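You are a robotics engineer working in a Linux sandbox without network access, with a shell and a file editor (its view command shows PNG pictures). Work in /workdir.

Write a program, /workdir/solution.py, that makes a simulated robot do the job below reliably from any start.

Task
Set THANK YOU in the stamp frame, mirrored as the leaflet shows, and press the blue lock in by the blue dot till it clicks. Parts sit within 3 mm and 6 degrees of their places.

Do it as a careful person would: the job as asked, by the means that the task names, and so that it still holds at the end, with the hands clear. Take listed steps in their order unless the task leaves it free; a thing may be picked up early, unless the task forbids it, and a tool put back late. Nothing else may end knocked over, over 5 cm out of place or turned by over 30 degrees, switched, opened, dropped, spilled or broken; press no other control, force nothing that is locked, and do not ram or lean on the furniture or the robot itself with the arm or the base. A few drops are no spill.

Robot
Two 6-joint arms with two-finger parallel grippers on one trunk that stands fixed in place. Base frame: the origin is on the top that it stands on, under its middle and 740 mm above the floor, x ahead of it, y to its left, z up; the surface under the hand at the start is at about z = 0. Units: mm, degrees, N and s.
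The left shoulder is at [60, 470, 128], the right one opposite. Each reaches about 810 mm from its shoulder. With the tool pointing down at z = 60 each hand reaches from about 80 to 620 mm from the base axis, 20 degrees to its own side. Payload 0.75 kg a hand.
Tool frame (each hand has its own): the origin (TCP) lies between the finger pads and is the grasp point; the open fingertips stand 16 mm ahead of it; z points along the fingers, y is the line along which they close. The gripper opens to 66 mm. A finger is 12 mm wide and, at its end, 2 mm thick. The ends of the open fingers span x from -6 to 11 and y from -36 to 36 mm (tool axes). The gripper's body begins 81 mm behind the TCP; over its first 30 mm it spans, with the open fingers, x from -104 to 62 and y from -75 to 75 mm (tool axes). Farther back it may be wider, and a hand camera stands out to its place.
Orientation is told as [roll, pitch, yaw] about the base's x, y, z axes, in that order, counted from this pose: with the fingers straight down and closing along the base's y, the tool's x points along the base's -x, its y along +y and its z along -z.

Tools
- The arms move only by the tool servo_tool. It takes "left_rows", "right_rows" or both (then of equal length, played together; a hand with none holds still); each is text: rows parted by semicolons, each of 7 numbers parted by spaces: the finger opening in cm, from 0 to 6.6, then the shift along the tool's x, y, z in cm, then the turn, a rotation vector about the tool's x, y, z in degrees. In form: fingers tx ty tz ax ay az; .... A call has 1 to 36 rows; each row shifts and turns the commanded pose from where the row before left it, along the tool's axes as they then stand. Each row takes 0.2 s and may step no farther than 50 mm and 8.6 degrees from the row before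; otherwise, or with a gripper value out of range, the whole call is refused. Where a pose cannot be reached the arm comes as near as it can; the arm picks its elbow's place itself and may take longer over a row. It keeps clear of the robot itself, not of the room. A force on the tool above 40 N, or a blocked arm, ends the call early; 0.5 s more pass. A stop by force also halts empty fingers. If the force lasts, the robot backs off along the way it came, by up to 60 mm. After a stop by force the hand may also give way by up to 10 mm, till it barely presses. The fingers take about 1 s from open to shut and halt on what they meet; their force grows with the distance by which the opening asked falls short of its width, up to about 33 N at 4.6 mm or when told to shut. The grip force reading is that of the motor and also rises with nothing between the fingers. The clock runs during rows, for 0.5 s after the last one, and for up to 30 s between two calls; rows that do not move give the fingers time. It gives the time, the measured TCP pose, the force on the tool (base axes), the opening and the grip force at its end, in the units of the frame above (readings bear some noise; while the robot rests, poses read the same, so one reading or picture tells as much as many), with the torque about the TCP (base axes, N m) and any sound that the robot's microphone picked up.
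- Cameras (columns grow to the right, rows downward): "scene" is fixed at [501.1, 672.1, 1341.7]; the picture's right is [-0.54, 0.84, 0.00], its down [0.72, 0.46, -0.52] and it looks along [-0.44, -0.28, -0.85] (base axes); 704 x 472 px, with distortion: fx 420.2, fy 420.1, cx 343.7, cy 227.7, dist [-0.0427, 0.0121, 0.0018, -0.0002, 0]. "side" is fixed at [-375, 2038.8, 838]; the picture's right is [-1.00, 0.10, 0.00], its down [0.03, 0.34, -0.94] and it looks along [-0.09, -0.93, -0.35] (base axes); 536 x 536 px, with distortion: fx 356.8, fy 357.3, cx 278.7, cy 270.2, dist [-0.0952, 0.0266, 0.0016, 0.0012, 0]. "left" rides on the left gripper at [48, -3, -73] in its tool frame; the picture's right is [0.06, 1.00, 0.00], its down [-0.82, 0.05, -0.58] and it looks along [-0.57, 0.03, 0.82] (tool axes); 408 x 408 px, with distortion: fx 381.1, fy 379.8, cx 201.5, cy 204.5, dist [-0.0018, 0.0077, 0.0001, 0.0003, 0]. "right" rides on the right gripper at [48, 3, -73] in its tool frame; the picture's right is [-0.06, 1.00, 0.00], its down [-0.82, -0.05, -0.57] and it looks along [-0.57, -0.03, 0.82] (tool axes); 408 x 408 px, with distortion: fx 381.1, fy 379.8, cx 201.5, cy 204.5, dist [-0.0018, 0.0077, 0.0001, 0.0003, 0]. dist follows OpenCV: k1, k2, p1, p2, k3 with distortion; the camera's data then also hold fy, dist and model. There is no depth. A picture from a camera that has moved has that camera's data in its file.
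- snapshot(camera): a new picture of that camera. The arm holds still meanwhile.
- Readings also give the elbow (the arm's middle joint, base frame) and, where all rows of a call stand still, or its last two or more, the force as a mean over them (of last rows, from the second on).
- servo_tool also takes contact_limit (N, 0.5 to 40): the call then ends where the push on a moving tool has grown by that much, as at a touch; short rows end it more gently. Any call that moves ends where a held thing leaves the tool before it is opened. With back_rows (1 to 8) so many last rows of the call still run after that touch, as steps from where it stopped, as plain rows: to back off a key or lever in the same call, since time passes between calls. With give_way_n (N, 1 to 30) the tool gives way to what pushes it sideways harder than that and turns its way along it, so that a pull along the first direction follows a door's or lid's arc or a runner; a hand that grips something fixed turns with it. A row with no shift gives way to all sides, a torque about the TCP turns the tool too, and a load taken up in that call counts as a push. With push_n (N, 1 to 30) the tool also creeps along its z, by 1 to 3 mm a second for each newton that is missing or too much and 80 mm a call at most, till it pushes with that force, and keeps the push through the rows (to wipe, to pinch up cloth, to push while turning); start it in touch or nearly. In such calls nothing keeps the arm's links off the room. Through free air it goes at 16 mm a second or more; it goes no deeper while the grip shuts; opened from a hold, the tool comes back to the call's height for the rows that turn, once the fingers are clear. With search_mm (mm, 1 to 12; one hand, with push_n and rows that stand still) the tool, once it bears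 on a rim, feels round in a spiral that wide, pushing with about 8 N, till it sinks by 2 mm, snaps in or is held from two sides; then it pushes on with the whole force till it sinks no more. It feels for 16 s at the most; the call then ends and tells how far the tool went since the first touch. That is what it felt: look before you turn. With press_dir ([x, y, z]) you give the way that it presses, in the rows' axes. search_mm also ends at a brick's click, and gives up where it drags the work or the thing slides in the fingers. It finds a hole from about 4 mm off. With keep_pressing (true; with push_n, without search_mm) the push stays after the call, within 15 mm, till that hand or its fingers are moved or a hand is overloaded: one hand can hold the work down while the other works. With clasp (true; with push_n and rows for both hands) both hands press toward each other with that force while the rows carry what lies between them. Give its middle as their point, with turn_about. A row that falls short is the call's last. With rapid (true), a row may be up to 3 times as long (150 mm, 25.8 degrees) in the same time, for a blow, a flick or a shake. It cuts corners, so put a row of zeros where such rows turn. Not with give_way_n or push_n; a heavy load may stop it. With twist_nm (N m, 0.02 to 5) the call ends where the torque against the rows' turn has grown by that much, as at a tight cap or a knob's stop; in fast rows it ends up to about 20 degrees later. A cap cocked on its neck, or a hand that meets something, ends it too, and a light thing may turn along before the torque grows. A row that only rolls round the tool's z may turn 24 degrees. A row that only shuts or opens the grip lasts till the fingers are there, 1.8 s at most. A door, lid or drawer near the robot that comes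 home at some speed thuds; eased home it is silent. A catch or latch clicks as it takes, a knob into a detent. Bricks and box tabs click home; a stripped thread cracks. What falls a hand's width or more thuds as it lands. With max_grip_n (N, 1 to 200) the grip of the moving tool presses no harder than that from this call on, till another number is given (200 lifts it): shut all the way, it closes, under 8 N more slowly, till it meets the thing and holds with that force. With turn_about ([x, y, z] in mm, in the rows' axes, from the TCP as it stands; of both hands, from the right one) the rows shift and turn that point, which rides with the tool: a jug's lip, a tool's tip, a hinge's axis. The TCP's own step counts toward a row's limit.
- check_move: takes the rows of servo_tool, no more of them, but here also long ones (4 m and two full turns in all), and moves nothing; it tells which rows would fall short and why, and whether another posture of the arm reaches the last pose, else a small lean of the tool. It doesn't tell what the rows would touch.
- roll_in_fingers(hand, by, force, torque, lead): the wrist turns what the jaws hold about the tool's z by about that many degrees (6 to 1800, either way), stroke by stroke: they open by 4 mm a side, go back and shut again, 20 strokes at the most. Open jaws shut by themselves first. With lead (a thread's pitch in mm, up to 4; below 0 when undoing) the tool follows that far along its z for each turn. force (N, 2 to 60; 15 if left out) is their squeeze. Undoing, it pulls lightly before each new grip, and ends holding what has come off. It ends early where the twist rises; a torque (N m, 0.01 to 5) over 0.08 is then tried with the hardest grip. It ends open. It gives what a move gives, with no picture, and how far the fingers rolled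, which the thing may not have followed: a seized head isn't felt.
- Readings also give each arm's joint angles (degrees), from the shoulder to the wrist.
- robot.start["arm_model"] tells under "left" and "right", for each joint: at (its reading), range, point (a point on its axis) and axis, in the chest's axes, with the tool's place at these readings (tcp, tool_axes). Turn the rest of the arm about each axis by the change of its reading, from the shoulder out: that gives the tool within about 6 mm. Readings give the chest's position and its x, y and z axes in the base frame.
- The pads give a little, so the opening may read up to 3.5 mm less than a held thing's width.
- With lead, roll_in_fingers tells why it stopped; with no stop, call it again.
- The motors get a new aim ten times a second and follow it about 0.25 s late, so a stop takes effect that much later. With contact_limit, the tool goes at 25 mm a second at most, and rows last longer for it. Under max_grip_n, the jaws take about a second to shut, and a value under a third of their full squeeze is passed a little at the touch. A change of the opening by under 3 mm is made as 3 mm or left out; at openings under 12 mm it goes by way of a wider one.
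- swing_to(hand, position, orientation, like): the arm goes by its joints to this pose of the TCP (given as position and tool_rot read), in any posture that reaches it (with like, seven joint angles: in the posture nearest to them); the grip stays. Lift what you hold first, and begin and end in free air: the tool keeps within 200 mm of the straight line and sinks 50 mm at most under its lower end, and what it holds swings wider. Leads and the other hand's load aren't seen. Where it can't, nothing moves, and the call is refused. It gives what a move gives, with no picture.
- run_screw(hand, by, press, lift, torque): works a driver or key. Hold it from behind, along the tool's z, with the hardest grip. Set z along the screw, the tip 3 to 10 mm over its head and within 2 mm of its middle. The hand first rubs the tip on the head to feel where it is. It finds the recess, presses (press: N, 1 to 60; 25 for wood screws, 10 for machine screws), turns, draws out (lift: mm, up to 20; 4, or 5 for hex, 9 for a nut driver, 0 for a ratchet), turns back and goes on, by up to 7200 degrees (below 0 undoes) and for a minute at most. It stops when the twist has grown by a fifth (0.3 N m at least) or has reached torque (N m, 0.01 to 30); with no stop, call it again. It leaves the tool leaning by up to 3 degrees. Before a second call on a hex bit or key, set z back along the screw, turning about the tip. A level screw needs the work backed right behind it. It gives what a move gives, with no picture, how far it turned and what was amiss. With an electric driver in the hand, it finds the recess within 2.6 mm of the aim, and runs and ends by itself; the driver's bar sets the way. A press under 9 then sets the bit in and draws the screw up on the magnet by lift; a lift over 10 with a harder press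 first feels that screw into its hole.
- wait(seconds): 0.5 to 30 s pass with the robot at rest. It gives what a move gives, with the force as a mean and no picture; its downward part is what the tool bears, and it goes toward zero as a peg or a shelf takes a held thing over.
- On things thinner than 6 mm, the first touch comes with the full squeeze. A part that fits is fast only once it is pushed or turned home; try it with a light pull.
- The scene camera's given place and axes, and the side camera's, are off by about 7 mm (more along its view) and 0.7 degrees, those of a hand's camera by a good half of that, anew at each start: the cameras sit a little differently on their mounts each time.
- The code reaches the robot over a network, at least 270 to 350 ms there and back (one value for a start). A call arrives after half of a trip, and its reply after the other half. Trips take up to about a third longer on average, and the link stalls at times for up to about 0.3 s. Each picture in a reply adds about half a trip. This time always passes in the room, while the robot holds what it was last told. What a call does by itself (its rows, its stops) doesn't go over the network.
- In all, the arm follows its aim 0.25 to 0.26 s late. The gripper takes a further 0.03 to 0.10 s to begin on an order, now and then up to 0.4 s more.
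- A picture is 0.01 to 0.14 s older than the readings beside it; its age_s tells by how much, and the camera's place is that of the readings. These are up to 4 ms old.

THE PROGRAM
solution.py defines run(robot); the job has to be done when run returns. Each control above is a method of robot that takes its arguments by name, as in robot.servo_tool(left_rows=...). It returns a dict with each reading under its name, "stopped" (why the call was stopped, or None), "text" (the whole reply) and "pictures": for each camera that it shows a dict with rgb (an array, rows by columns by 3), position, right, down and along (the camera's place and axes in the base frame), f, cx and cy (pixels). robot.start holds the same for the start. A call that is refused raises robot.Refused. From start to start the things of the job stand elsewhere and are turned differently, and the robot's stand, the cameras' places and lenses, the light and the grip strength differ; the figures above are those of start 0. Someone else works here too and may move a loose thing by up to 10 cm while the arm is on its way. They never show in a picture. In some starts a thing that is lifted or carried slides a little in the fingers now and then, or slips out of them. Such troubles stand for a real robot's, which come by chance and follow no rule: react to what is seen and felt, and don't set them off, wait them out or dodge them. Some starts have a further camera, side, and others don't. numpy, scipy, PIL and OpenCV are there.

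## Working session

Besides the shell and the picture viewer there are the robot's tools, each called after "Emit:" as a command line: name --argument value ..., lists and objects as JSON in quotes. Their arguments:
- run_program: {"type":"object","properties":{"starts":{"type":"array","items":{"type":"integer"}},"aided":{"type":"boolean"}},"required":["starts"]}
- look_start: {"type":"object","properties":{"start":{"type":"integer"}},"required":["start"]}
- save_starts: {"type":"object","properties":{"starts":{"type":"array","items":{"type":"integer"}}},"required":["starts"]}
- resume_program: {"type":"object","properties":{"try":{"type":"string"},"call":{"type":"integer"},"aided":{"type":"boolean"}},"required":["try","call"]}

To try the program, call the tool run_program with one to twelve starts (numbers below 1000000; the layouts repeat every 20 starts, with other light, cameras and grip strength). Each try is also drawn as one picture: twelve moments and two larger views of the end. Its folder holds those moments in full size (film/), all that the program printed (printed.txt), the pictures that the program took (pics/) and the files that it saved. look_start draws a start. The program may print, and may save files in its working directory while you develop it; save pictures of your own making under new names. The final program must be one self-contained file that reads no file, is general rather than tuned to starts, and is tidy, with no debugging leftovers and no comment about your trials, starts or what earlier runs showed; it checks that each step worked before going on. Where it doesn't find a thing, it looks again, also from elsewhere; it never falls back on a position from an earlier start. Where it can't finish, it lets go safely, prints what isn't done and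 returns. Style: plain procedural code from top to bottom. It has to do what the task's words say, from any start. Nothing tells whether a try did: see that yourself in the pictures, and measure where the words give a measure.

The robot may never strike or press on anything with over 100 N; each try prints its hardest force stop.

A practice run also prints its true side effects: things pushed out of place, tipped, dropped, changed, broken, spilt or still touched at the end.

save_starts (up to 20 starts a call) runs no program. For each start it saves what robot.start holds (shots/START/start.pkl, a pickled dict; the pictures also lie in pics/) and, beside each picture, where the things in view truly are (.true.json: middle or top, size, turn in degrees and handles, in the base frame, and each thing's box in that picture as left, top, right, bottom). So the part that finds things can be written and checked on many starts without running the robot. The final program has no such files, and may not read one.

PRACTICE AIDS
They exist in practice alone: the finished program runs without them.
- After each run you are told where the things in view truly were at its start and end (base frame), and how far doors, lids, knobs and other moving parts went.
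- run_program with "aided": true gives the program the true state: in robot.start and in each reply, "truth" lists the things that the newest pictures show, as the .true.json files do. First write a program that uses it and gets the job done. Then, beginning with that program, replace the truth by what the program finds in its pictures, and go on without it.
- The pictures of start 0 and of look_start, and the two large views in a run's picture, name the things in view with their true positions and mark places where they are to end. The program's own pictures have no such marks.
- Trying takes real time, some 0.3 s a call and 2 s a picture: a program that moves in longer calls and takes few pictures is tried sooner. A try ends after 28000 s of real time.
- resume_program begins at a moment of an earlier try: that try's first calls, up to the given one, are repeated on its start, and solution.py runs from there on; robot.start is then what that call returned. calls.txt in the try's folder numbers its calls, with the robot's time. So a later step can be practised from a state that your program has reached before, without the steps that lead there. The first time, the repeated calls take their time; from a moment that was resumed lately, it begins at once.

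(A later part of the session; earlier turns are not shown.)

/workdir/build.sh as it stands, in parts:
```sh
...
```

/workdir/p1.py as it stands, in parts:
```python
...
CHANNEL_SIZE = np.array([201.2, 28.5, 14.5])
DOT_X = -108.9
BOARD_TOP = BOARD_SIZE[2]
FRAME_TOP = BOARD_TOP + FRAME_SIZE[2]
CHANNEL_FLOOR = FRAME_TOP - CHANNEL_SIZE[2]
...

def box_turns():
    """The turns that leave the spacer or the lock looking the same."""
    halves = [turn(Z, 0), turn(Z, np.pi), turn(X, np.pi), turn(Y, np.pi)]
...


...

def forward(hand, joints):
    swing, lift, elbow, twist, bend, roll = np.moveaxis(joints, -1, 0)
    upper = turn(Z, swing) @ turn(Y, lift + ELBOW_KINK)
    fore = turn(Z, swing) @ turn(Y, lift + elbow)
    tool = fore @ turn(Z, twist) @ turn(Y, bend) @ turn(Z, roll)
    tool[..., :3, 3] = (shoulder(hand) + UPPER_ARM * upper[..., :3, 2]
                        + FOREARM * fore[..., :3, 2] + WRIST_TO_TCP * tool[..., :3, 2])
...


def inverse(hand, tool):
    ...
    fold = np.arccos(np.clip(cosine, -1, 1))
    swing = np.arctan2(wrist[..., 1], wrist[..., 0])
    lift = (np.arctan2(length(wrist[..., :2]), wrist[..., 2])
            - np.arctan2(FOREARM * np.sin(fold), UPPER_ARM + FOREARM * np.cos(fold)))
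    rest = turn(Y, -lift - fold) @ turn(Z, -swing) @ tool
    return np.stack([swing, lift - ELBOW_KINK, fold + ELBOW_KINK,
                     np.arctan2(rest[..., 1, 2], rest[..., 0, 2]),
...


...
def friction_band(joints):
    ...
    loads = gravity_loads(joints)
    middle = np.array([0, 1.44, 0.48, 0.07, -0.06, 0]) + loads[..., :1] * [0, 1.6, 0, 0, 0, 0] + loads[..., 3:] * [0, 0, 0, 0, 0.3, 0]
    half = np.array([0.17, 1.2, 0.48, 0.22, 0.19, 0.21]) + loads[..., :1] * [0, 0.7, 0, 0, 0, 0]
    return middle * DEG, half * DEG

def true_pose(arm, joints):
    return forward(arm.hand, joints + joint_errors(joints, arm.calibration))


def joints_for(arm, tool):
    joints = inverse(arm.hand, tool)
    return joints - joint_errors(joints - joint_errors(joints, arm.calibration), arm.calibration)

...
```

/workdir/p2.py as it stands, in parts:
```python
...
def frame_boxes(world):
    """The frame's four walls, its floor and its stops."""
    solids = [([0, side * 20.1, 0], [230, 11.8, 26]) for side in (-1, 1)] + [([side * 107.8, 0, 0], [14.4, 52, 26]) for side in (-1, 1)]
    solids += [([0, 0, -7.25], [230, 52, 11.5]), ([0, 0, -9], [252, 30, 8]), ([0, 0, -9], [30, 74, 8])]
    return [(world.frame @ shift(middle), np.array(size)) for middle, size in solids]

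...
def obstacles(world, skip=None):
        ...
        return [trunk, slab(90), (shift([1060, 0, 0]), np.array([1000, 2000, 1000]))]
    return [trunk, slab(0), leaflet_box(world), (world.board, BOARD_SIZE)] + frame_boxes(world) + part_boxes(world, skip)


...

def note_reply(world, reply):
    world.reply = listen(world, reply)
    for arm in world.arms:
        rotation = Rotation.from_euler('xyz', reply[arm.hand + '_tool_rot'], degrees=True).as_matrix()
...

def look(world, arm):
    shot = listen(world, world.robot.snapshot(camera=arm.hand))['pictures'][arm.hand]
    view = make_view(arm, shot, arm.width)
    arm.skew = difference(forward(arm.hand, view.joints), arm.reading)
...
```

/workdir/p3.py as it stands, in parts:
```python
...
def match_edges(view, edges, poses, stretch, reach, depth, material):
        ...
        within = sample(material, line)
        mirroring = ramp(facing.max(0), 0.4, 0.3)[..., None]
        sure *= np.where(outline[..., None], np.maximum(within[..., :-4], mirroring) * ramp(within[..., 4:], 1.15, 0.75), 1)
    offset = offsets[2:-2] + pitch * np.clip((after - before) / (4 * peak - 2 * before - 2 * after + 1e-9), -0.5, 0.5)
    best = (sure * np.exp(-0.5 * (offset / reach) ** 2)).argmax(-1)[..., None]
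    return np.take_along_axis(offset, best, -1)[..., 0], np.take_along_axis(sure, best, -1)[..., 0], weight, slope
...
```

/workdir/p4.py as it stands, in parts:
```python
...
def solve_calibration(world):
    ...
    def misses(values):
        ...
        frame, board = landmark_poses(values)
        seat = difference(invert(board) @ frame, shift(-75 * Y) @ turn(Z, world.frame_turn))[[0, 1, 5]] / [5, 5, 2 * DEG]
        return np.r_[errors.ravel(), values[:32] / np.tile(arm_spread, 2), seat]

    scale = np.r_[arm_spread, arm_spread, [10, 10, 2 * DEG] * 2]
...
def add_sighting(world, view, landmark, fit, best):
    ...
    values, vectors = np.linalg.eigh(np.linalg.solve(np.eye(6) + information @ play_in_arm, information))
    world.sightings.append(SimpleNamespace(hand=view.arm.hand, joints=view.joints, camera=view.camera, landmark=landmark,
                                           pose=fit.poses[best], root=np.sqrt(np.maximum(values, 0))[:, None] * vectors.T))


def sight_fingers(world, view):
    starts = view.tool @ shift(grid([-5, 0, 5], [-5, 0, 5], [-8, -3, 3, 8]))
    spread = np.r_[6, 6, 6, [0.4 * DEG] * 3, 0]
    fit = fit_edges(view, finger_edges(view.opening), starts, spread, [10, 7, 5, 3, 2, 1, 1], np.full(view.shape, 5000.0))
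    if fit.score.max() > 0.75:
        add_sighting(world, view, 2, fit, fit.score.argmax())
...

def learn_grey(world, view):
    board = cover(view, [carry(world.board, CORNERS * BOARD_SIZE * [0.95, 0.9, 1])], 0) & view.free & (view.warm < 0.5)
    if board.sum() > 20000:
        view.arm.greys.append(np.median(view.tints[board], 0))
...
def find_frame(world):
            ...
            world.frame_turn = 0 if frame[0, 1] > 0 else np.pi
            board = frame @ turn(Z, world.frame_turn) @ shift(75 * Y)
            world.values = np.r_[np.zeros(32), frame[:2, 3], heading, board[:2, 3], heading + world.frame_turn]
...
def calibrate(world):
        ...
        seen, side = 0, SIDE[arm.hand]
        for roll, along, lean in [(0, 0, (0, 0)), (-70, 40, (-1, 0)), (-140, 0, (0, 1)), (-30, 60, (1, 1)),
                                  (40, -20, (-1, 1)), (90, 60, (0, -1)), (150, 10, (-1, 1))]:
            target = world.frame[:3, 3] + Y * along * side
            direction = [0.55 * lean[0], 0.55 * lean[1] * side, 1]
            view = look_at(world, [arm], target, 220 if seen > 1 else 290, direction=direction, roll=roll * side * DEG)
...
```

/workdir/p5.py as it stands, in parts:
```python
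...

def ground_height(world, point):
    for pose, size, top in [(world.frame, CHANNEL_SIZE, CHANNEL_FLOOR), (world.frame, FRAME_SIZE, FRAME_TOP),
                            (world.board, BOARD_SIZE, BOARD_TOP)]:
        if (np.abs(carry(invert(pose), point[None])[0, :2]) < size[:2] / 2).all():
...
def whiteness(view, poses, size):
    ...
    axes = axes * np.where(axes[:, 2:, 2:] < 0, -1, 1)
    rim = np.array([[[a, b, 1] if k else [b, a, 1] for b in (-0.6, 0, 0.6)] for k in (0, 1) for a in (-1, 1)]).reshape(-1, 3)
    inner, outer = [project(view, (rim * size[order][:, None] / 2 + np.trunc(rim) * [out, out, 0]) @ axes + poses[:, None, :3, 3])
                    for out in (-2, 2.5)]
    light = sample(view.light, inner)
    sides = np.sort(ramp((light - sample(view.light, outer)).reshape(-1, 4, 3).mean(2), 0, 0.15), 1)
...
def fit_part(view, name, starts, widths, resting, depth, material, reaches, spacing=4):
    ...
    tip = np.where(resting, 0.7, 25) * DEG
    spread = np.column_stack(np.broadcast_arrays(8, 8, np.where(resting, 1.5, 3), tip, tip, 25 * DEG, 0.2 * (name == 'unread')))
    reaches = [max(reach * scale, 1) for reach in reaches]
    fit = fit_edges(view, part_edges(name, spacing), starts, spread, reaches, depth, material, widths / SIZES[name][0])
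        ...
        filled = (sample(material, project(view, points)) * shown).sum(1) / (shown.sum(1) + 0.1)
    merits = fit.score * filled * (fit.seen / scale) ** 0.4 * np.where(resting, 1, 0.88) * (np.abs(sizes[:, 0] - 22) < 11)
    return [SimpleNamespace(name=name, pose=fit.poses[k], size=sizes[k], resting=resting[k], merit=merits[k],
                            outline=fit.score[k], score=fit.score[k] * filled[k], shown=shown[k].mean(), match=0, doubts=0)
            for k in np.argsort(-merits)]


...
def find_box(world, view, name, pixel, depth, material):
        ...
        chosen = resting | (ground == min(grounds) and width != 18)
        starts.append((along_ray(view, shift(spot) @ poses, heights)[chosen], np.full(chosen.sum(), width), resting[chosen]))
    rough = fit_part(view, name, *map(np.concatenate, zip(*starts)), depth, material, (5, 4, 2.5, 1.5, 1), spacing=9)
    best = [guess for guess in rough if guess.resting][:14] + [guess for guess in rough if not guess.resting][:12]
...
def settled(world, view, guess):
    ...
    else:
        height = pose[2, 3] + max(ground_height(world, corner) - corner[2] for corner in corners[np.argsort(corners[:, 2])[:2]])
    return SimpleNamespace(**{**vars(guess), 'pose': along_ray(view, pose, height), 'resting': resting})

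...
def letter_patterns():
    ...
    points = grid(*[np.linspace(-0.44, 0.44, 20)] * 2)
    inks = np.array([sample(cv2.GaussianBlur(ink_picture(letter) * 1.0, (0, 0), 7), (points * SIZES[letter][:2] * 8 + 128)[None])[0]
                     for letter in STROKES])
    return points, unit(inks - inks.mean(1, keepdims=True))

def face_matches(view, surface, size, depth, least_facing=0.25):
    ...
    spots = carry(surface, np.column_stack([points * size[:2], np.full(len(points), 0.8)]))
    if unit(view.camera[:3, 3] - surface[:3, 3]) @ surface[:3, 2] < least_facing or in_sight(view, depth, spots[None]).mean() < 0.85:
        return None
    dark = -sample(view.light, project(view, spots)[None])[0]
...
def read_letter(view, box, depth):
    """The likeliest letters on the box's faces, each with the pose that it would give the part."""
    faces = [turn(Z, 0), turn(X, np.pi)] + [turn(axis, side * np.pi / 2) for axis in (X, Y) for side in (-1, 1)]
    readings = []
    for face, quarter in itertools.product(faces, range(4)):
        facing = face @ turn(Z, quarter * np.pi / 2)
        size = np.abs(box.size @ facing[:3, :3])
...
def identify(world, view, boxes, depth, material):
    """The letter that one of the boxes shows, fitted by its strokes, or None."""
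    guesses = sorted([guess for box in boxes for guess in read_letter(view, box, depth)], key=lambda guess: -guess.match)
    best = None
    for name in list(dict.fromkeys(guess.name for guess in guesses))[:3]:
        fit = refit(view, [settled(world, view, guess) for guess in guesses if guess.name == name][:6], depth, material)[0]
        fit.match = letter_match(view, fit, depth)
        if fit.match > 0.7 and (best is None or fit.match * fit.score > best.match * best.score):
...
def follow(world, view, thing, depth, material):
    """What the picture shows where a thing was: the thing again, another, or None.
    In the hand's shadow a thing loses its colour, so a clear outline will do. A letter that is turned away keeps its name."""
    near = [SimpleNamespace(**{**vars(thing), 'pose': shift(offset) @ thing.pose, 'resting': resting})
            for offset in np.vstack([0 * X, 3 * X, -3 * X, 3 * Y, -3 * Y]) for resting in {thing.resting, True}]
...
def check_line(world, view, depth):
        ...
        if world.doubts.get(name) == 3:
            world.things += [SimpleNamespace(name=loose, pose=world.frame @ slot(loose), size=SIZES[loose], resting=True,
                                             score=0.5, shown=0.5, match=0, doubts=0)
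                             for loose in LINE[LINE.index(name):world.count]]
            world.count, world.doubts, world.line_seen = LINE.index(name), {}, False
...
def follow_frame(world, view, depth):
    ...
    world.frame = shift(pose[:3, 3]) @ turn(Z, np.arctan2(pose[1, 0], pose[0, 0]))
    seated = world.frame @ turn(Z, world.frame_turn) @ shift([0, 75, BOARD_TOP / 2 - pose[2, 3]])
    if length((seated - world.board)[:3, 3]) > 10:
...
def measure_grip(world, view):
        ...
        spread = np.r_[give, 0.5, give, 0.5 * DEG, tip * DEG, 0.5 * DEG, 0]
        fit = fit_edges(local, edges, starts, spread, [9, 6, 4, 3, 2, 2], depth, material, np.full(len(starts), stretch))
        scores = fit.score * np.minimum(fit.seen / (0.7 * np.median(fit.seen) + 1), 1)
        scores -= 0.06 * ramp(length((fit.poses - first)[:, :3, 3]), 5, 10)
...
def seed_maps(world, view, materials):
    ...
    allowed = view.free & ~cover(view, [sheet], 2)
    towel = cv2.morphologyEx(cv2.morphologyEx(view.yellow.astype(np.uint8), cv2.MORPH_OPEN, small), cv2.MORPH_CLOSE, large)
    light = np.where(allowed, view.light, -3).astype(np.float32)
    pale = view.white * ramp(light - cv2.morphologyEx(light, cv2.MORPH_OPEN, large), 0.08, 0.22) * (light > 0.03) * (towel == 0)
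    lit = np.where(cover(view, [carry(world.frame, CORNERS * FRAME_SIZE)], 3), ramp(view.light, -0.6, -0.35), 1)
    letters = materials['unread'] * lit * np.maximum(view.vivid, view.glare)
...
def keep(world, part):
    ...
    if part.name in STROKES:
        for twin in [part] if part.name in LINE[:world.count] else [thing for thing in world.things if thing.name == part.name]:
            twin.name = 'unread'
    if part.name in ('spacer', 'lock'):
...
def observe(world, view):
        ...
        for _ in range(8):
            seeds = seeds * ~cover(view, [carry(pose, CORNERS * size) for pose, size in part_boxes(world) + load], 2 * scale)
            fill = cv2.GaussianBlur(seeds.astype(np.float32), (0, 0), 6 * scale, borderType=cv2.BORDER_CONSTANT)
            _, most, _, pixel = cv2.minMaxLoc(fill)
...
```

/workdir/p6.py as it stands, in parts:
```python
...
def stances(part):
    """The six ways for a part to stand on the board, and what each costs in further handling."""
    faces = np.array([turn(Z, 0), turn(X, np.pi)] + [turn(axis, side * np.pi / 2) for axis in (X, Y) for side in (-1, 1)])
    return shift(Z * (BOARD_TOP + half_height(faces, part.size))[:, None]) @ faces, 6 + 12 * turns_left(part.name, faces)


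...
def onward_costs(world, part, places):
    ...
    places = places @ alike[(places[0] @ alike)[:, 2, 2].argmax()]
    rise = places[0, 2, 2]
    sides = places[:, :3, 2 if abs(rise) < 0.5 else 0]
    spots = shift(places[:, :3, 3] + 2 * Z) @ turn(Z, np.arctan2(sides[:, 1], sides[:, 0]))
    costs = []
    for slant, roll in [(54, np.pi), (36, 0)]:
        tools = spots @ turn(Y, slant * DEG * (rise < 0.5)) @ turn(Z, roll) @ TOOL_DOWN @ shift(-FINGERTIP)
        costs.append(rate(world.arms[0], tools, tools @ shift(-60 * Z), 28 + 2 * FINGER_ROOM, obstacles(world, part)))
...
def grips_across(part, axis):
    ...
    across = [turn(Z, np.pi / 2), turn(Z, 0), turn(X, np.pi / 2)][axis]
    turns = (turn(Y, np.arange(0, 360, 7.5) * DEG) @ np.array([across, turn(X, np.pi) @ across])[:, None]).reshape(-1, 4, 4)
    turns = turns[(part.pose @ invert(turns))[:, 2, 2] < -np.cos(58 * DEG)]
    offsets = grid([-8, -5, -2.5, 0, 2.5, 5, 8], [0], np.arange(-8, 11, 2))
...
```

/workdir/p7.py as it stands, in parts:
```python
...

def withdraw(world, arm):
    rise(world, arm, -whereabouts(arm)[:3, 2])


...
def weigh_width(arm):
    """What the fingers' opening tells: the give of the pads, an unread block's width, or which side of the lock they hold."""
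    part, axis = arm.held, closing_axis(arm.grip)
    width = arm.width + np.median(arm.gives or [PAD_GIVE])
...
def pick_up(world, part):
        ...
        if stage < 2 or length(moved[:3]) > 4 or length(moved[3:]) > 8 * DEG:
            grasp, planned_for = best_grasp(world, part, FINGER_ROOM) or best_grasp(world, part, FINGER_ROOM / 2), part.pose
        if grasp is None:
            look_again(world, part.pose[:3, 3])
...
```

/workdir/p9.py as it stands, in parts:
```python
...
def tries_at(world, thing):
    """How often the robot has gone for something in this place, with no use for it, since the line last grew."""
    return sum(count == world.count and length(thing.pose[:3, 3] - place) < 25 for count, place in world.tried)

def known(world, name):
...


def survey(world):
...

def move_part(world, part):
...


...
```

```bash
cd /workdir && head -12 dlib.py && mkdir -p data/pre_tidy && cp p[1-9].py data/pre_tidy/ && cat > reg.py <<'E'
# reg.py out : replays perception and planning on logged states, for comparing builds
from rep import *
res=[]
for run in ['019_start100','020_start124']:
    L=calls(run)[1];ids=[i+1 for i,l in enumerate(L) if l[0]=='snapshot']
    for i in ids[16:24:2]+ids[36::11]:
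        w,v,r=state(run,i)
        if w.leaflet is None: continue
        rerun(w,v);row=[w.frame,w.leaflet]+[t.pose for t in w.things]
        w.whim=np.zeros(500)
        if w.things and v.arm.held is None:
            g=best_grasp(w,w.things[i%len(w.things)],FINGER_ROOM)
            if g: row+=[g.grip,g.hover]
        if v.arm.held is not None: row+=[v.arm.grip,tool_at(w,v.arm,1,2,.1) if v.arm.held.name in LINE else np.eye(4)]
        row+=[np.resize(np.r_[friction_band(v.joints)],(4,4))]+[b[0] for b in frame_boxes(w)]
        res.append(np.array(row))
    w,v,r=state(run,ids[5]);sight_fingers(w,v);sight_landmark(w,v,0);res.append(w.values)
pickle.dump(res,open(sys.argv[1],'wb'));print(len(res))
E
./build.sh; time python reg.py data/reg_a.pkl 2>&1 | tail -5
```

```text
from lib import *
RUNS={1:'009_start1',**{s:'010_start%d'%s for s in (22,24,26,27,31,34,35,36,37,39)}}
def load(s):
    w=pickle.load(open(f'data/w_{s}.pkl','rb'));st,L=calls(RUNS[s]);out=[]
    for i,(n,k,r) in enumerate(L):
        if n=='snapshot': out.append((i+1,r))
    return w,out
def mkview(w,r):
    h,p=shot(r);v=make_view(w.arms[h=='right'],p,r.get(h+'_gripper_width',66));read_colours(v);v.rgb=p['rgb'];return v
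def truth(r):
    t=r['truth'];t=t['things'] if isinstance(t,dict) else t;o={}
    for x in t:
30
real	0m29.533s
user	0m31.555s
sys	0m0.662s
```

```bash
cd /workdir && cat > tidy.py <<'E'
from ed import *
# ---- p1
sub('p1.py','''def forward(hand, joints):
    swing, lift, elbow, twist, bend, roll = np.moveaxis(joints, -1, 0)
    upper = turn(Z, swing) @ turn(Y, lift + ELBOW_KINK)
    fore = turn(Z, swing) @ turn(Y, lift + elbow)
''','''def forward(hand, joints):
    """The tool's pose at these joint angles."""
    pan, lift, elbow, twist, bend, roll = np.moveaxis(joints, -1, 0)
    upper = turn(Z, pan) @ turn(Y, lift + ELBOW_KINK)
    fore = turn(Z, pan) @ turn(Y, lift + elbow)
''')
sub('p1.py','    swing = np.arctan2(wrist[..., 1]','    pan = np.arctan2(wrist[..., 1]')
sub('p1.py','turn(Z, -swing) @ tool\n    return np.stack([swing,','turn(Z, -pan) @ tool\n    return np.stack([pan,')
sub('p1.py','''    middle = np.array([0, 1.44, 0.48, 0.07, -0.06, 0]) + loads[..., :1] * [0, 1.6, 0, 0, 0, 0] + loads[..., 3:] * [0, 0, 0, 0, 0.3, 0]
''','''    middle = (np.array([0, 1.44, 0.48, 0.07, -0.06, 0]) + loads[..., :1] * [0, 1.6, 0, 0, 0, 0]
              + loads[..., 3:] * [0, 0, 0, 0, 0.3, 0])
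''')
sub('p1.py','''def true_pose(arm, joints):
''','''def true_pose(arm, joints):
    """Where the tool truly is when the joints read so."""
''')
sub('p1.py','''def joints_for(arm, tool):
''','''def joints_for(arm, tool):
    """The readings at which the tool truly has a pose."""
''')
# ---- p2
sub('p2.py','''    solids = [([0, side * 20.1, 0], [230, 11.8, 26]) for side in (-1, 1)] + [([side * 107.8, 0, 0], [14.4, 52, 26]) for side in (-1, 1)]
''','''    solids = [([0, side * 20.1, 0], [230, 11.8, 26]) for side in (-1, 1)]
    solids += [([side * 107.8, 0, 0], [14.4, 52, 26]) for side in (-1, 1)]
''')
sub('p2.py','''    return [trunk, slab(0), leaflet_box(world), (world.board, BOARD_SIZE)] + frame_boxes(world) + part_boxes(world, skip)
''','''    fixed = [trunk, slab(0), leaflet_box(world), (world.board, BOARD_SIZE)]
    return fixed + frame_boxes(world) + part_boxes(world, skip)
''')
sub('p2.py','''def note_reply(world, reply):
''','''def note_reply(world, reply):
    """Takes over a reply's readings, and notes where a held part now is."""
''')
sub('p2.py','''def look(world, arm):
''','''def look(world, arm):
    """Takes a picture with the hand's camera."""
''')
# ---- p3
sub('p3.py','''        mirroring = ramp(facing.max(0), 0.4, 0.3)[..., None]
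        sure *= np.where(outline[..., None], np.maximum(within[..., :-4], mirroring) * ramp(within[..., 4:], 1.15, 0.75), 1)
''','''        mirroring = ramp(facing.max(0), 0.4, 0.3)[..., None]
        bordering = np.maximum(within[..., :-4], mirroring) * ramp(within[..., 4:], 1.15, 0.75)
        sure *= np.where(outline[..., None], bordering, 1)
''')
# ---- p4
sub('p4.py','''        seat = difference(invert(board) @ frame, shift(-75 * Y) @ turn(Z, world.frame_turn))[[0, 1, 5]] / [5, 5, 2 * DEG]
        return np.r_[errors.ravel(), values[:32] / np.tile(arm_spread, 2), seat]
''','''        seat = difference(invert(board) @ frame, shift(-FRAME_SEAT * Y) @ turn(Z, world.frame_turn))[[0, 1, 5]]
        return np.r_[errors.ravel(), values[:32] / np.tile(arm_spread, 2), seat / [5, 5, 2 * DEG]]
''')
sub('p4.py','shift(75 * Y)','shift(FRAME_SEAT * Y)')
sub('p5.py','shift([0, 75, BOARD_TOP / 2 - pose[2, 3]])','shift([0, FRAME_SEAT, BOARD_TOP / 2 - pose[2, 3]])')
sub('p1.py','DOT_X = -108.9\n','DOT_X = -108.9\nFRAME_SEAT = 75  # From the middle of the frame to that of the board, across the channel.\n')
sub('p4.py','''    world.sightings.append(SimpleNamespace(hand=view.arm.hand, joints=view.joints, camera=view.camera, landmark=landmark,
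                                           pose=fit.poses[best], root=np.sqrt(np.maximum(values, 0))[:, None] * vectors.T))
''','''    root = np.sqrt(np.maximum(values, 0))[:, None] * vectors.T
    world.sightings.append(SimpleNamespace(hand=view.arm.hand, joints=view.joints, camera=view.camera,
                                           landmark=landmark, pose=fit.poses[best], root=root))
''')
sub('p4.py','''def sight_fingers(world, view):
''','''def sight_fingers(world, view):
    """The fingers' outline in the picture tells how the camera sits on the hand."""
''')
sub('p4.py','''    fit = fit_edges(view, finger_edges(view.opening), starts, spread, [10, 7, 5, 3, 2, 1, 1], np.full(view.shape, 5000.0))
''','''    unhidden = np.full(view.shape, 5000.0)
    fit = fit_edges(view, finger_edges(view.opening), starts, spread, [10, 7, 5, 3, 2, 1, 1], unhidden)
''')
sub('p4.py','''def learn_grey(world, view):
''','''def learn_grey(world, view):
    """Takes the camera's white balance from the grey board."""
''')
sub('p4.py','for roll, along, lean in [(0, 0, (0, 0)), (-70, 40, (-1, 0)), (-140, 0, (0, 1)), (-30, 60, (1, 1)),\n                                  (40,','for roll, along, slant in [(0, 0, (0, 0)), (-70, 40, (-1, 0)), (-140, 0, (0, 1)), (-30, 60, (1, 1)),\n                                   (40,')
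sub('p4.py','[0.55 * lean[0], 0.55 * lean[1] * side, 1]','[0.55 * slant[0], 0.55 * slant[1] * side, 1]')
# ---- p5
sub('p5.py','''def ground_height(world, point):
''','''def ground_height(world, point):
    """The height of what lies under a point: the channel's floor, the frame, the board or the table."""
''')
sub('p5.py','''    rim = np.array([[[a, b, 1] if k else [b, a, 1] for b in (-0.6, 0, 0.6)] for k in (0, 1) for a in (-1, 1)]).reshape(-1, 3)
    inner, outer = [project(view, (rim * size[order][:, None] / 2 + np.trunc(rim) * [out, out, 0]) @ axes + poses[:, None, :3, 3])
                    for out in (-2, 2.5)]
''','''    rim = np.array([[a, b, 1] if k else [b, a, 1] for k in (0, 1) for a in (-1, 1) for b in (-0.6, 0, 0.6)])
    rims = [rim * size[order][:, None] / 2 + np.trunc(rim) * [out, out, 0] for out in (-2, 2.5)]
    inner, outer = [project(view, points @ axes + poses[:, None, :3, 3]) for points in rims]
''')
sub('p5.py','''    spread = np.column_stack(np.broadcast_arrays(8, 8, np.where(resting, 1.5, 3), tip, tip, 25 * DEG, 0.2 * (name == 'unread')))
''','''    height, stretch = np.where(resting, 1.5, 3), 0.2 * (name == 'unread')
    spread = np.column_stack(np.broadcast_arrays(8, 8, height, tip, tip, 25 * DEG, stretch))
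''')
sub('p5.py','''    merits = fit.score * filled * (fit.seen / scale) ** 0.4 * np.where(resting, 1, 0.88) * (np.abs(sizes[:, 0] - 22) < 11)
    return [SimpleNamespace(name=name, pose=fit.poses[k], size=sizes[k], resting=resting[k], merit=merits[k],
                            outline=fit.score[k], score=fit.score[k] * filled[k], shown=shown[k].mean(), match=0, doubts=0)
            for k in np.argsort(-merits)]
''','''    scores, plausible = fit.score * filled, np.abs(sizes[:, 0] - 22) < 11
    merits = scores * (fit.seen / scale) ** 0.4 * np.where(resting, 1, 0.88) * plausible
    return [SimpleNamespace(name=name, pose=fit.poses[k], size=sizes[k], resting=resting[k], merit=merits[k],
                            outline=fit.score[k], score=scores[k], shown=shown[k].mean(), match=0, doubts=0)
            for k in np.argsort(-merits)]
''')
sub('p5.py','''        starts.append((along_ray(view, shift(spot) @ poses, heights)[chosen], np.full(chosen.sum(), width), resting[chosen]))
''','''        placed = along_ray(view, shift(spot) @ poses, heights)
        starts.append((placed[chosen], np.full(chosen.sum(), width), resting[chosen]))
''')
sub('p5.py','''        height = pose[2, 3] + max(ground_height(world, corner) - corner[2] for corner in corners[np.argsort(corners[:, 2])[:2]])
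''','''        lowest = corners[np.argsort(corners[:, 2])[:2]]
        height = pose[2, 3] + max(ground_height(world, corner) - corner[2] for corner in lowest)
''')
sub('p5.py','''    inks = np.array([sample(cv2.GaussianBlur(ink_picture(letter) * 1.0, (0, 0), 7), (points * SIZES[letter][:2] * 8 + 128)[None])[0]
                     for letter in STROKES])
''','''    blurred = {letter: cv2.GaussianBlur(ink_picture(letter) * 1.0, (0, 0), 7) for letter in STROKES}
    inks = np.array([sample(blurred[letter], (points * SIZES[letter][:2] * 8 + 128)[None])[0] for letter in STROKES])
''')
sub('p5.py','''    if unit(view.camera[:3, 3] - surface[:3, 3]) @ surface[:3, 2] < least_facing or in_sight(view, depth, spots[None]).mean() < 0.85:
''','''    facing = unit(view.camera[:3, 3] - surface[:3, 3]) @ surface[:3, 2]
    if facing < least_facing or in_sight(view, depth, spots[None]).mean() < 0.85:
''')
sub('p5.py','''    guesses = sorted([guess for box in boxes for guess in read_letter(view, box, depth)], key=lambda guess: -guess.match)
''','''    guesses = [guess for box in boxes for guess in read_letter(view, box, depth)]
    guesses.sort(key=lambda guess: -guess.match)
''')
sub('p5.py','''        fit = refit(view, [settled(world, view, guess) for guess in guesses if guess.name == name][:6], depth, material)[0]
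''','''        starts = [settled(world, view, guess) for guess in guesses if guess.name == name]
        fit = refit(view, starts[:6], depth, material)[0]
''')
sub('p5.py','''    In the hand's shadow a thing loses its colour, so a clear outline will do. A letter that is turned away keeps its name."""''','''    In the hand's shadow a thing loses its colour, so a clear outline will do.
    A letter that is turned away keeps its name."""''')
sub('p5.py','''            world.things += [SimpleNamespace(name=loose, pose=world.frame @ slot(loose), size=SIZES[loose], resting=True,
                                             score=0.5, shown=0.5, match=0, doubts=0)
''','''            world.things += [SimpleNamespace(name=loose, pose=world.frame @ slot(loose), size=SIZES[loose],
                                             resting=True, score=0.5, shown=0.5, match=0, doubts=0)
''')
sub('p5.py','''        fit = fit_edges(local, edges, starts, spread, [9, 6, 4, 3, 2, 2], depth, material, np.full(len(starts), stretch))
''','''        stretches = np.full(len(starts), stretch)
        fit = fit_edges(local, edges, starts, spread, [9, 6, 4, 3, 2, 2], depth, material, stretches)
''')
sub('p5.py','''    towel = cv2.morphologyEx(cv2.morphologyEx(view.yellow.astype(np.uint8), cv2.MORPH_OPEN, small), cv2.MORPH_CLOSE, large)
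''','''    stripes = cv2.morphologyEx(view.yellow.astype(np.uint8), cv2.MORPH_OPEN, small)
    towel = cv2.morphologyEx(stripes, cv2.MORPH_CLOSE, large)
''')
sub('p5.py','''    pale = view.white * ramp(light - cv2.morphologyEx(light, cv2.MORPH_OPEN, large), 0.08, 0.22) * (light > 0.03) * (towel == 0)
''','''    brighter = ramp(light - cv2.morphologyEx(light, cv2.MORPH_OPEN, large), 0.08, 0.22)
    pale = view.white * brighter * (light > 0.03) * (towel == 0)
''')
sub('p5.py','''        for twin in [part] if part.name in LINE[:world.count] else [thing for thing in world.things if thing.name == part.name]:
''','''        twins = [thing for thing in world.things if thing.name == part.name]
        for twin in [part] if part.name in LINE[:world.count] else twins:
''')
sub('p5.py','''            seeds = seeds * ~cover(view, [carry(pose, CORNERS * size) for pose, size in part_boxes(world) + load], 2 * scale)
''','''            listed = [carry(pose, CORNERS * size) for pose, size in part_boxes(world) + load]
            seeds = seeds * ~cover(view, listed, 2 * scale)
''')
# the six faces, shared
sub('p5.py','''    faces = [turn(Z, 0), turn(X, np.pi)] + [turn(axis, side * np.pi / 2) for axis in (X, Y) for side in (-1, 1)]
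    readings = []
    for face, quarter in itertools.product(faces, range(4)):
''','''    readings = []
    for face, quarter in itertools.product(six_faces(), range(4)):
''')
sub('p1.py','''def box_turns():
''','''def six_faces():
    """The turns that bring a box's z to each of its faces."""
    quarters = [turn(axis, side * np.pi / 2) for axis in (X, Y) for side in (-1, 1)]
    return np.array([turn(Z, 0), turn(X, np.pi)] + quarters)


def box_turns():
''')
# ---- p6
sub('p6.py','''    faces = np.array([turn(Z, 0), turn(X, np.pi)] + [turn(axis, side * np.pi / 2) for axis in (X, Y) for side in (-1, 1)])
    return shift(Z * (BOARD_TOP + half_height(faces, part.size))[:, None]) @ faces, 6 + 12 * turns_left(part.name, faces)
''','''    faces = six_faces()
    heights = BOARD_TOP + half_height(faces, part.size)
    return shift(Z * heights[:, None]) @ faces, 6 + 12 * turns_left(part.name, faces)
''')
sub('p6.py','''    rise = places[0, 2, 2]
    sides = places[:, :3, 2 if abs(rise) < 0.5 else 0]
''','''    upward = places[0, 2, 2]
    sides = places[:, :3, 2 if abs(upward) < 0.5 else 0]
''')
sub('p6.py','slant * DEG * (rise < 0.5)','slant * DEG * (upward < 0.5)')
sub('p6.py','''    turns = (turn(Y, np.arange(0, 360, 7.5) * DEG) @ np.array([across, turn(X, np.pi) @ across])[:, None]).reshape(-1, 4, 4)
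''','''    either_way = np.array([across, turn(X, np.pi) @ across])
    turns = (turn(Y, np.arange(0, 360, 7.5) * DEG) @ either_way[:, None]).reshape(-1, 4, 4)
''')
# ---- p7
sub('p7.py','''    """What the fingers' opening tells: the give of the pads, an unread block's width, or which side of the lock they hold."""
''','''    """What the fingers' opening tells: the give of the pads, an unread block's width, or which sides of the lock
    they hold. False if it doesn't fit the part."""
''')
sub('p7.py','''            grasp, planned_for = best_grasp(world, part, FINGER_ROOM) or best_grasp(world, part, FINGER_ROOM / 2), part.pose
''','''            grasp = best_grasp(world, part, FINGER_ROOM) or best_grasp(world, part, FINGER_ROOM / 2)
            planned_for = part.pose
''')
sub('p7.py','''def withdraw(world, arm):
''','''def withdraw(world, arm):
    """Draws the hand back along its fingers."""
''')
# ---- p9
sub('p9.py','''    """How often the robot has gone for something in this place, with no use for it, since the line last grew."""
''','''    """How often the robot has gone for something in this place in vain since the line last grew."""
''')
sub('p9.py','''    named = [thing for thing in world.things if thing.name == name and (tries_at(world, thing) < 4 or in_line(world, thing))]
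    return max(named, key=lambda thing: thing.score + in_line(world, thing) - 0.2 * tries_at(world, thing), default=None)
''','''    named = [thing for thing in world.things
             if thing.name == name and (tries_at(world, thing) < 4 or in_line(world, thing))]
    return max(named, default=None,
               key=lambda thing: thing.score + in_line(world, thing) - 0.2 * tries_at(world, thing))
''')
sub('p9.py','''    things = [thing for thing in world.things if box_distance(thing.pose[:3, 3], world.frame, FRAME_SIZE + [0, 0, 80]) < 0]
''','''    things = [thing for thing in world.things
              if box_distance(thing.pose[:3, 3], world.frame, FRAME_SIZE + [0, 0, 80]) < 0]
''')
sub('p9.py','''def move_part(world, part):
''','''def move_part(world, part):
    """Picks a part up and takes it as far toward its place as that grip allows. A small whim in the costs
    keeps a plan that failed from being repeated exactly."""
''')
E
python tidy.py && awk 'length($0)>120{print FILENAME":"FNR": "length($0)}' p[1-9].py; ./build.sh; python reg.py data/reg_b.pkl 2>&1 | tail -5; python -c "
import pickle,numpy as np
a,b=[pickle.load(open('data/reg_%s.pkl'%k,'rb')) for k in 'ab']
print([float(np.abs(x-y).max()) if x.shape==y.shape else 'shape' for x,y in zip(a,b)])"; python -m pyflakes p1.py 2>&1 | head -2
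```

```text
30
[0.0, 0.0, 0.0, 0.0, 0.0, 0.0, 0.0, 0.0, 3.552713678800501e-15, 0.0, 0.0, 0.0, 0.0, 0.0, 0.0, 0.0, 0.0, 0.0, 0.0, 0.0, 0.0, 0.0, 0.0, 0.0, 0.0, 0.0, 0.0, 0.0, 0.0, 0.0]
python3.13: No module named pyflakes
```

```bash
cd /workdir && ./build.sh final && cp solution.py data/sol_022.py && wc -l solution.py && grep -n "truth\|open(\|pickle\|print(" solution.py
```

```text
1992 solution.py
1992:    print('Not done: ' + undone if undone else 'THANK YOU is set and the lock has clicked.')
```

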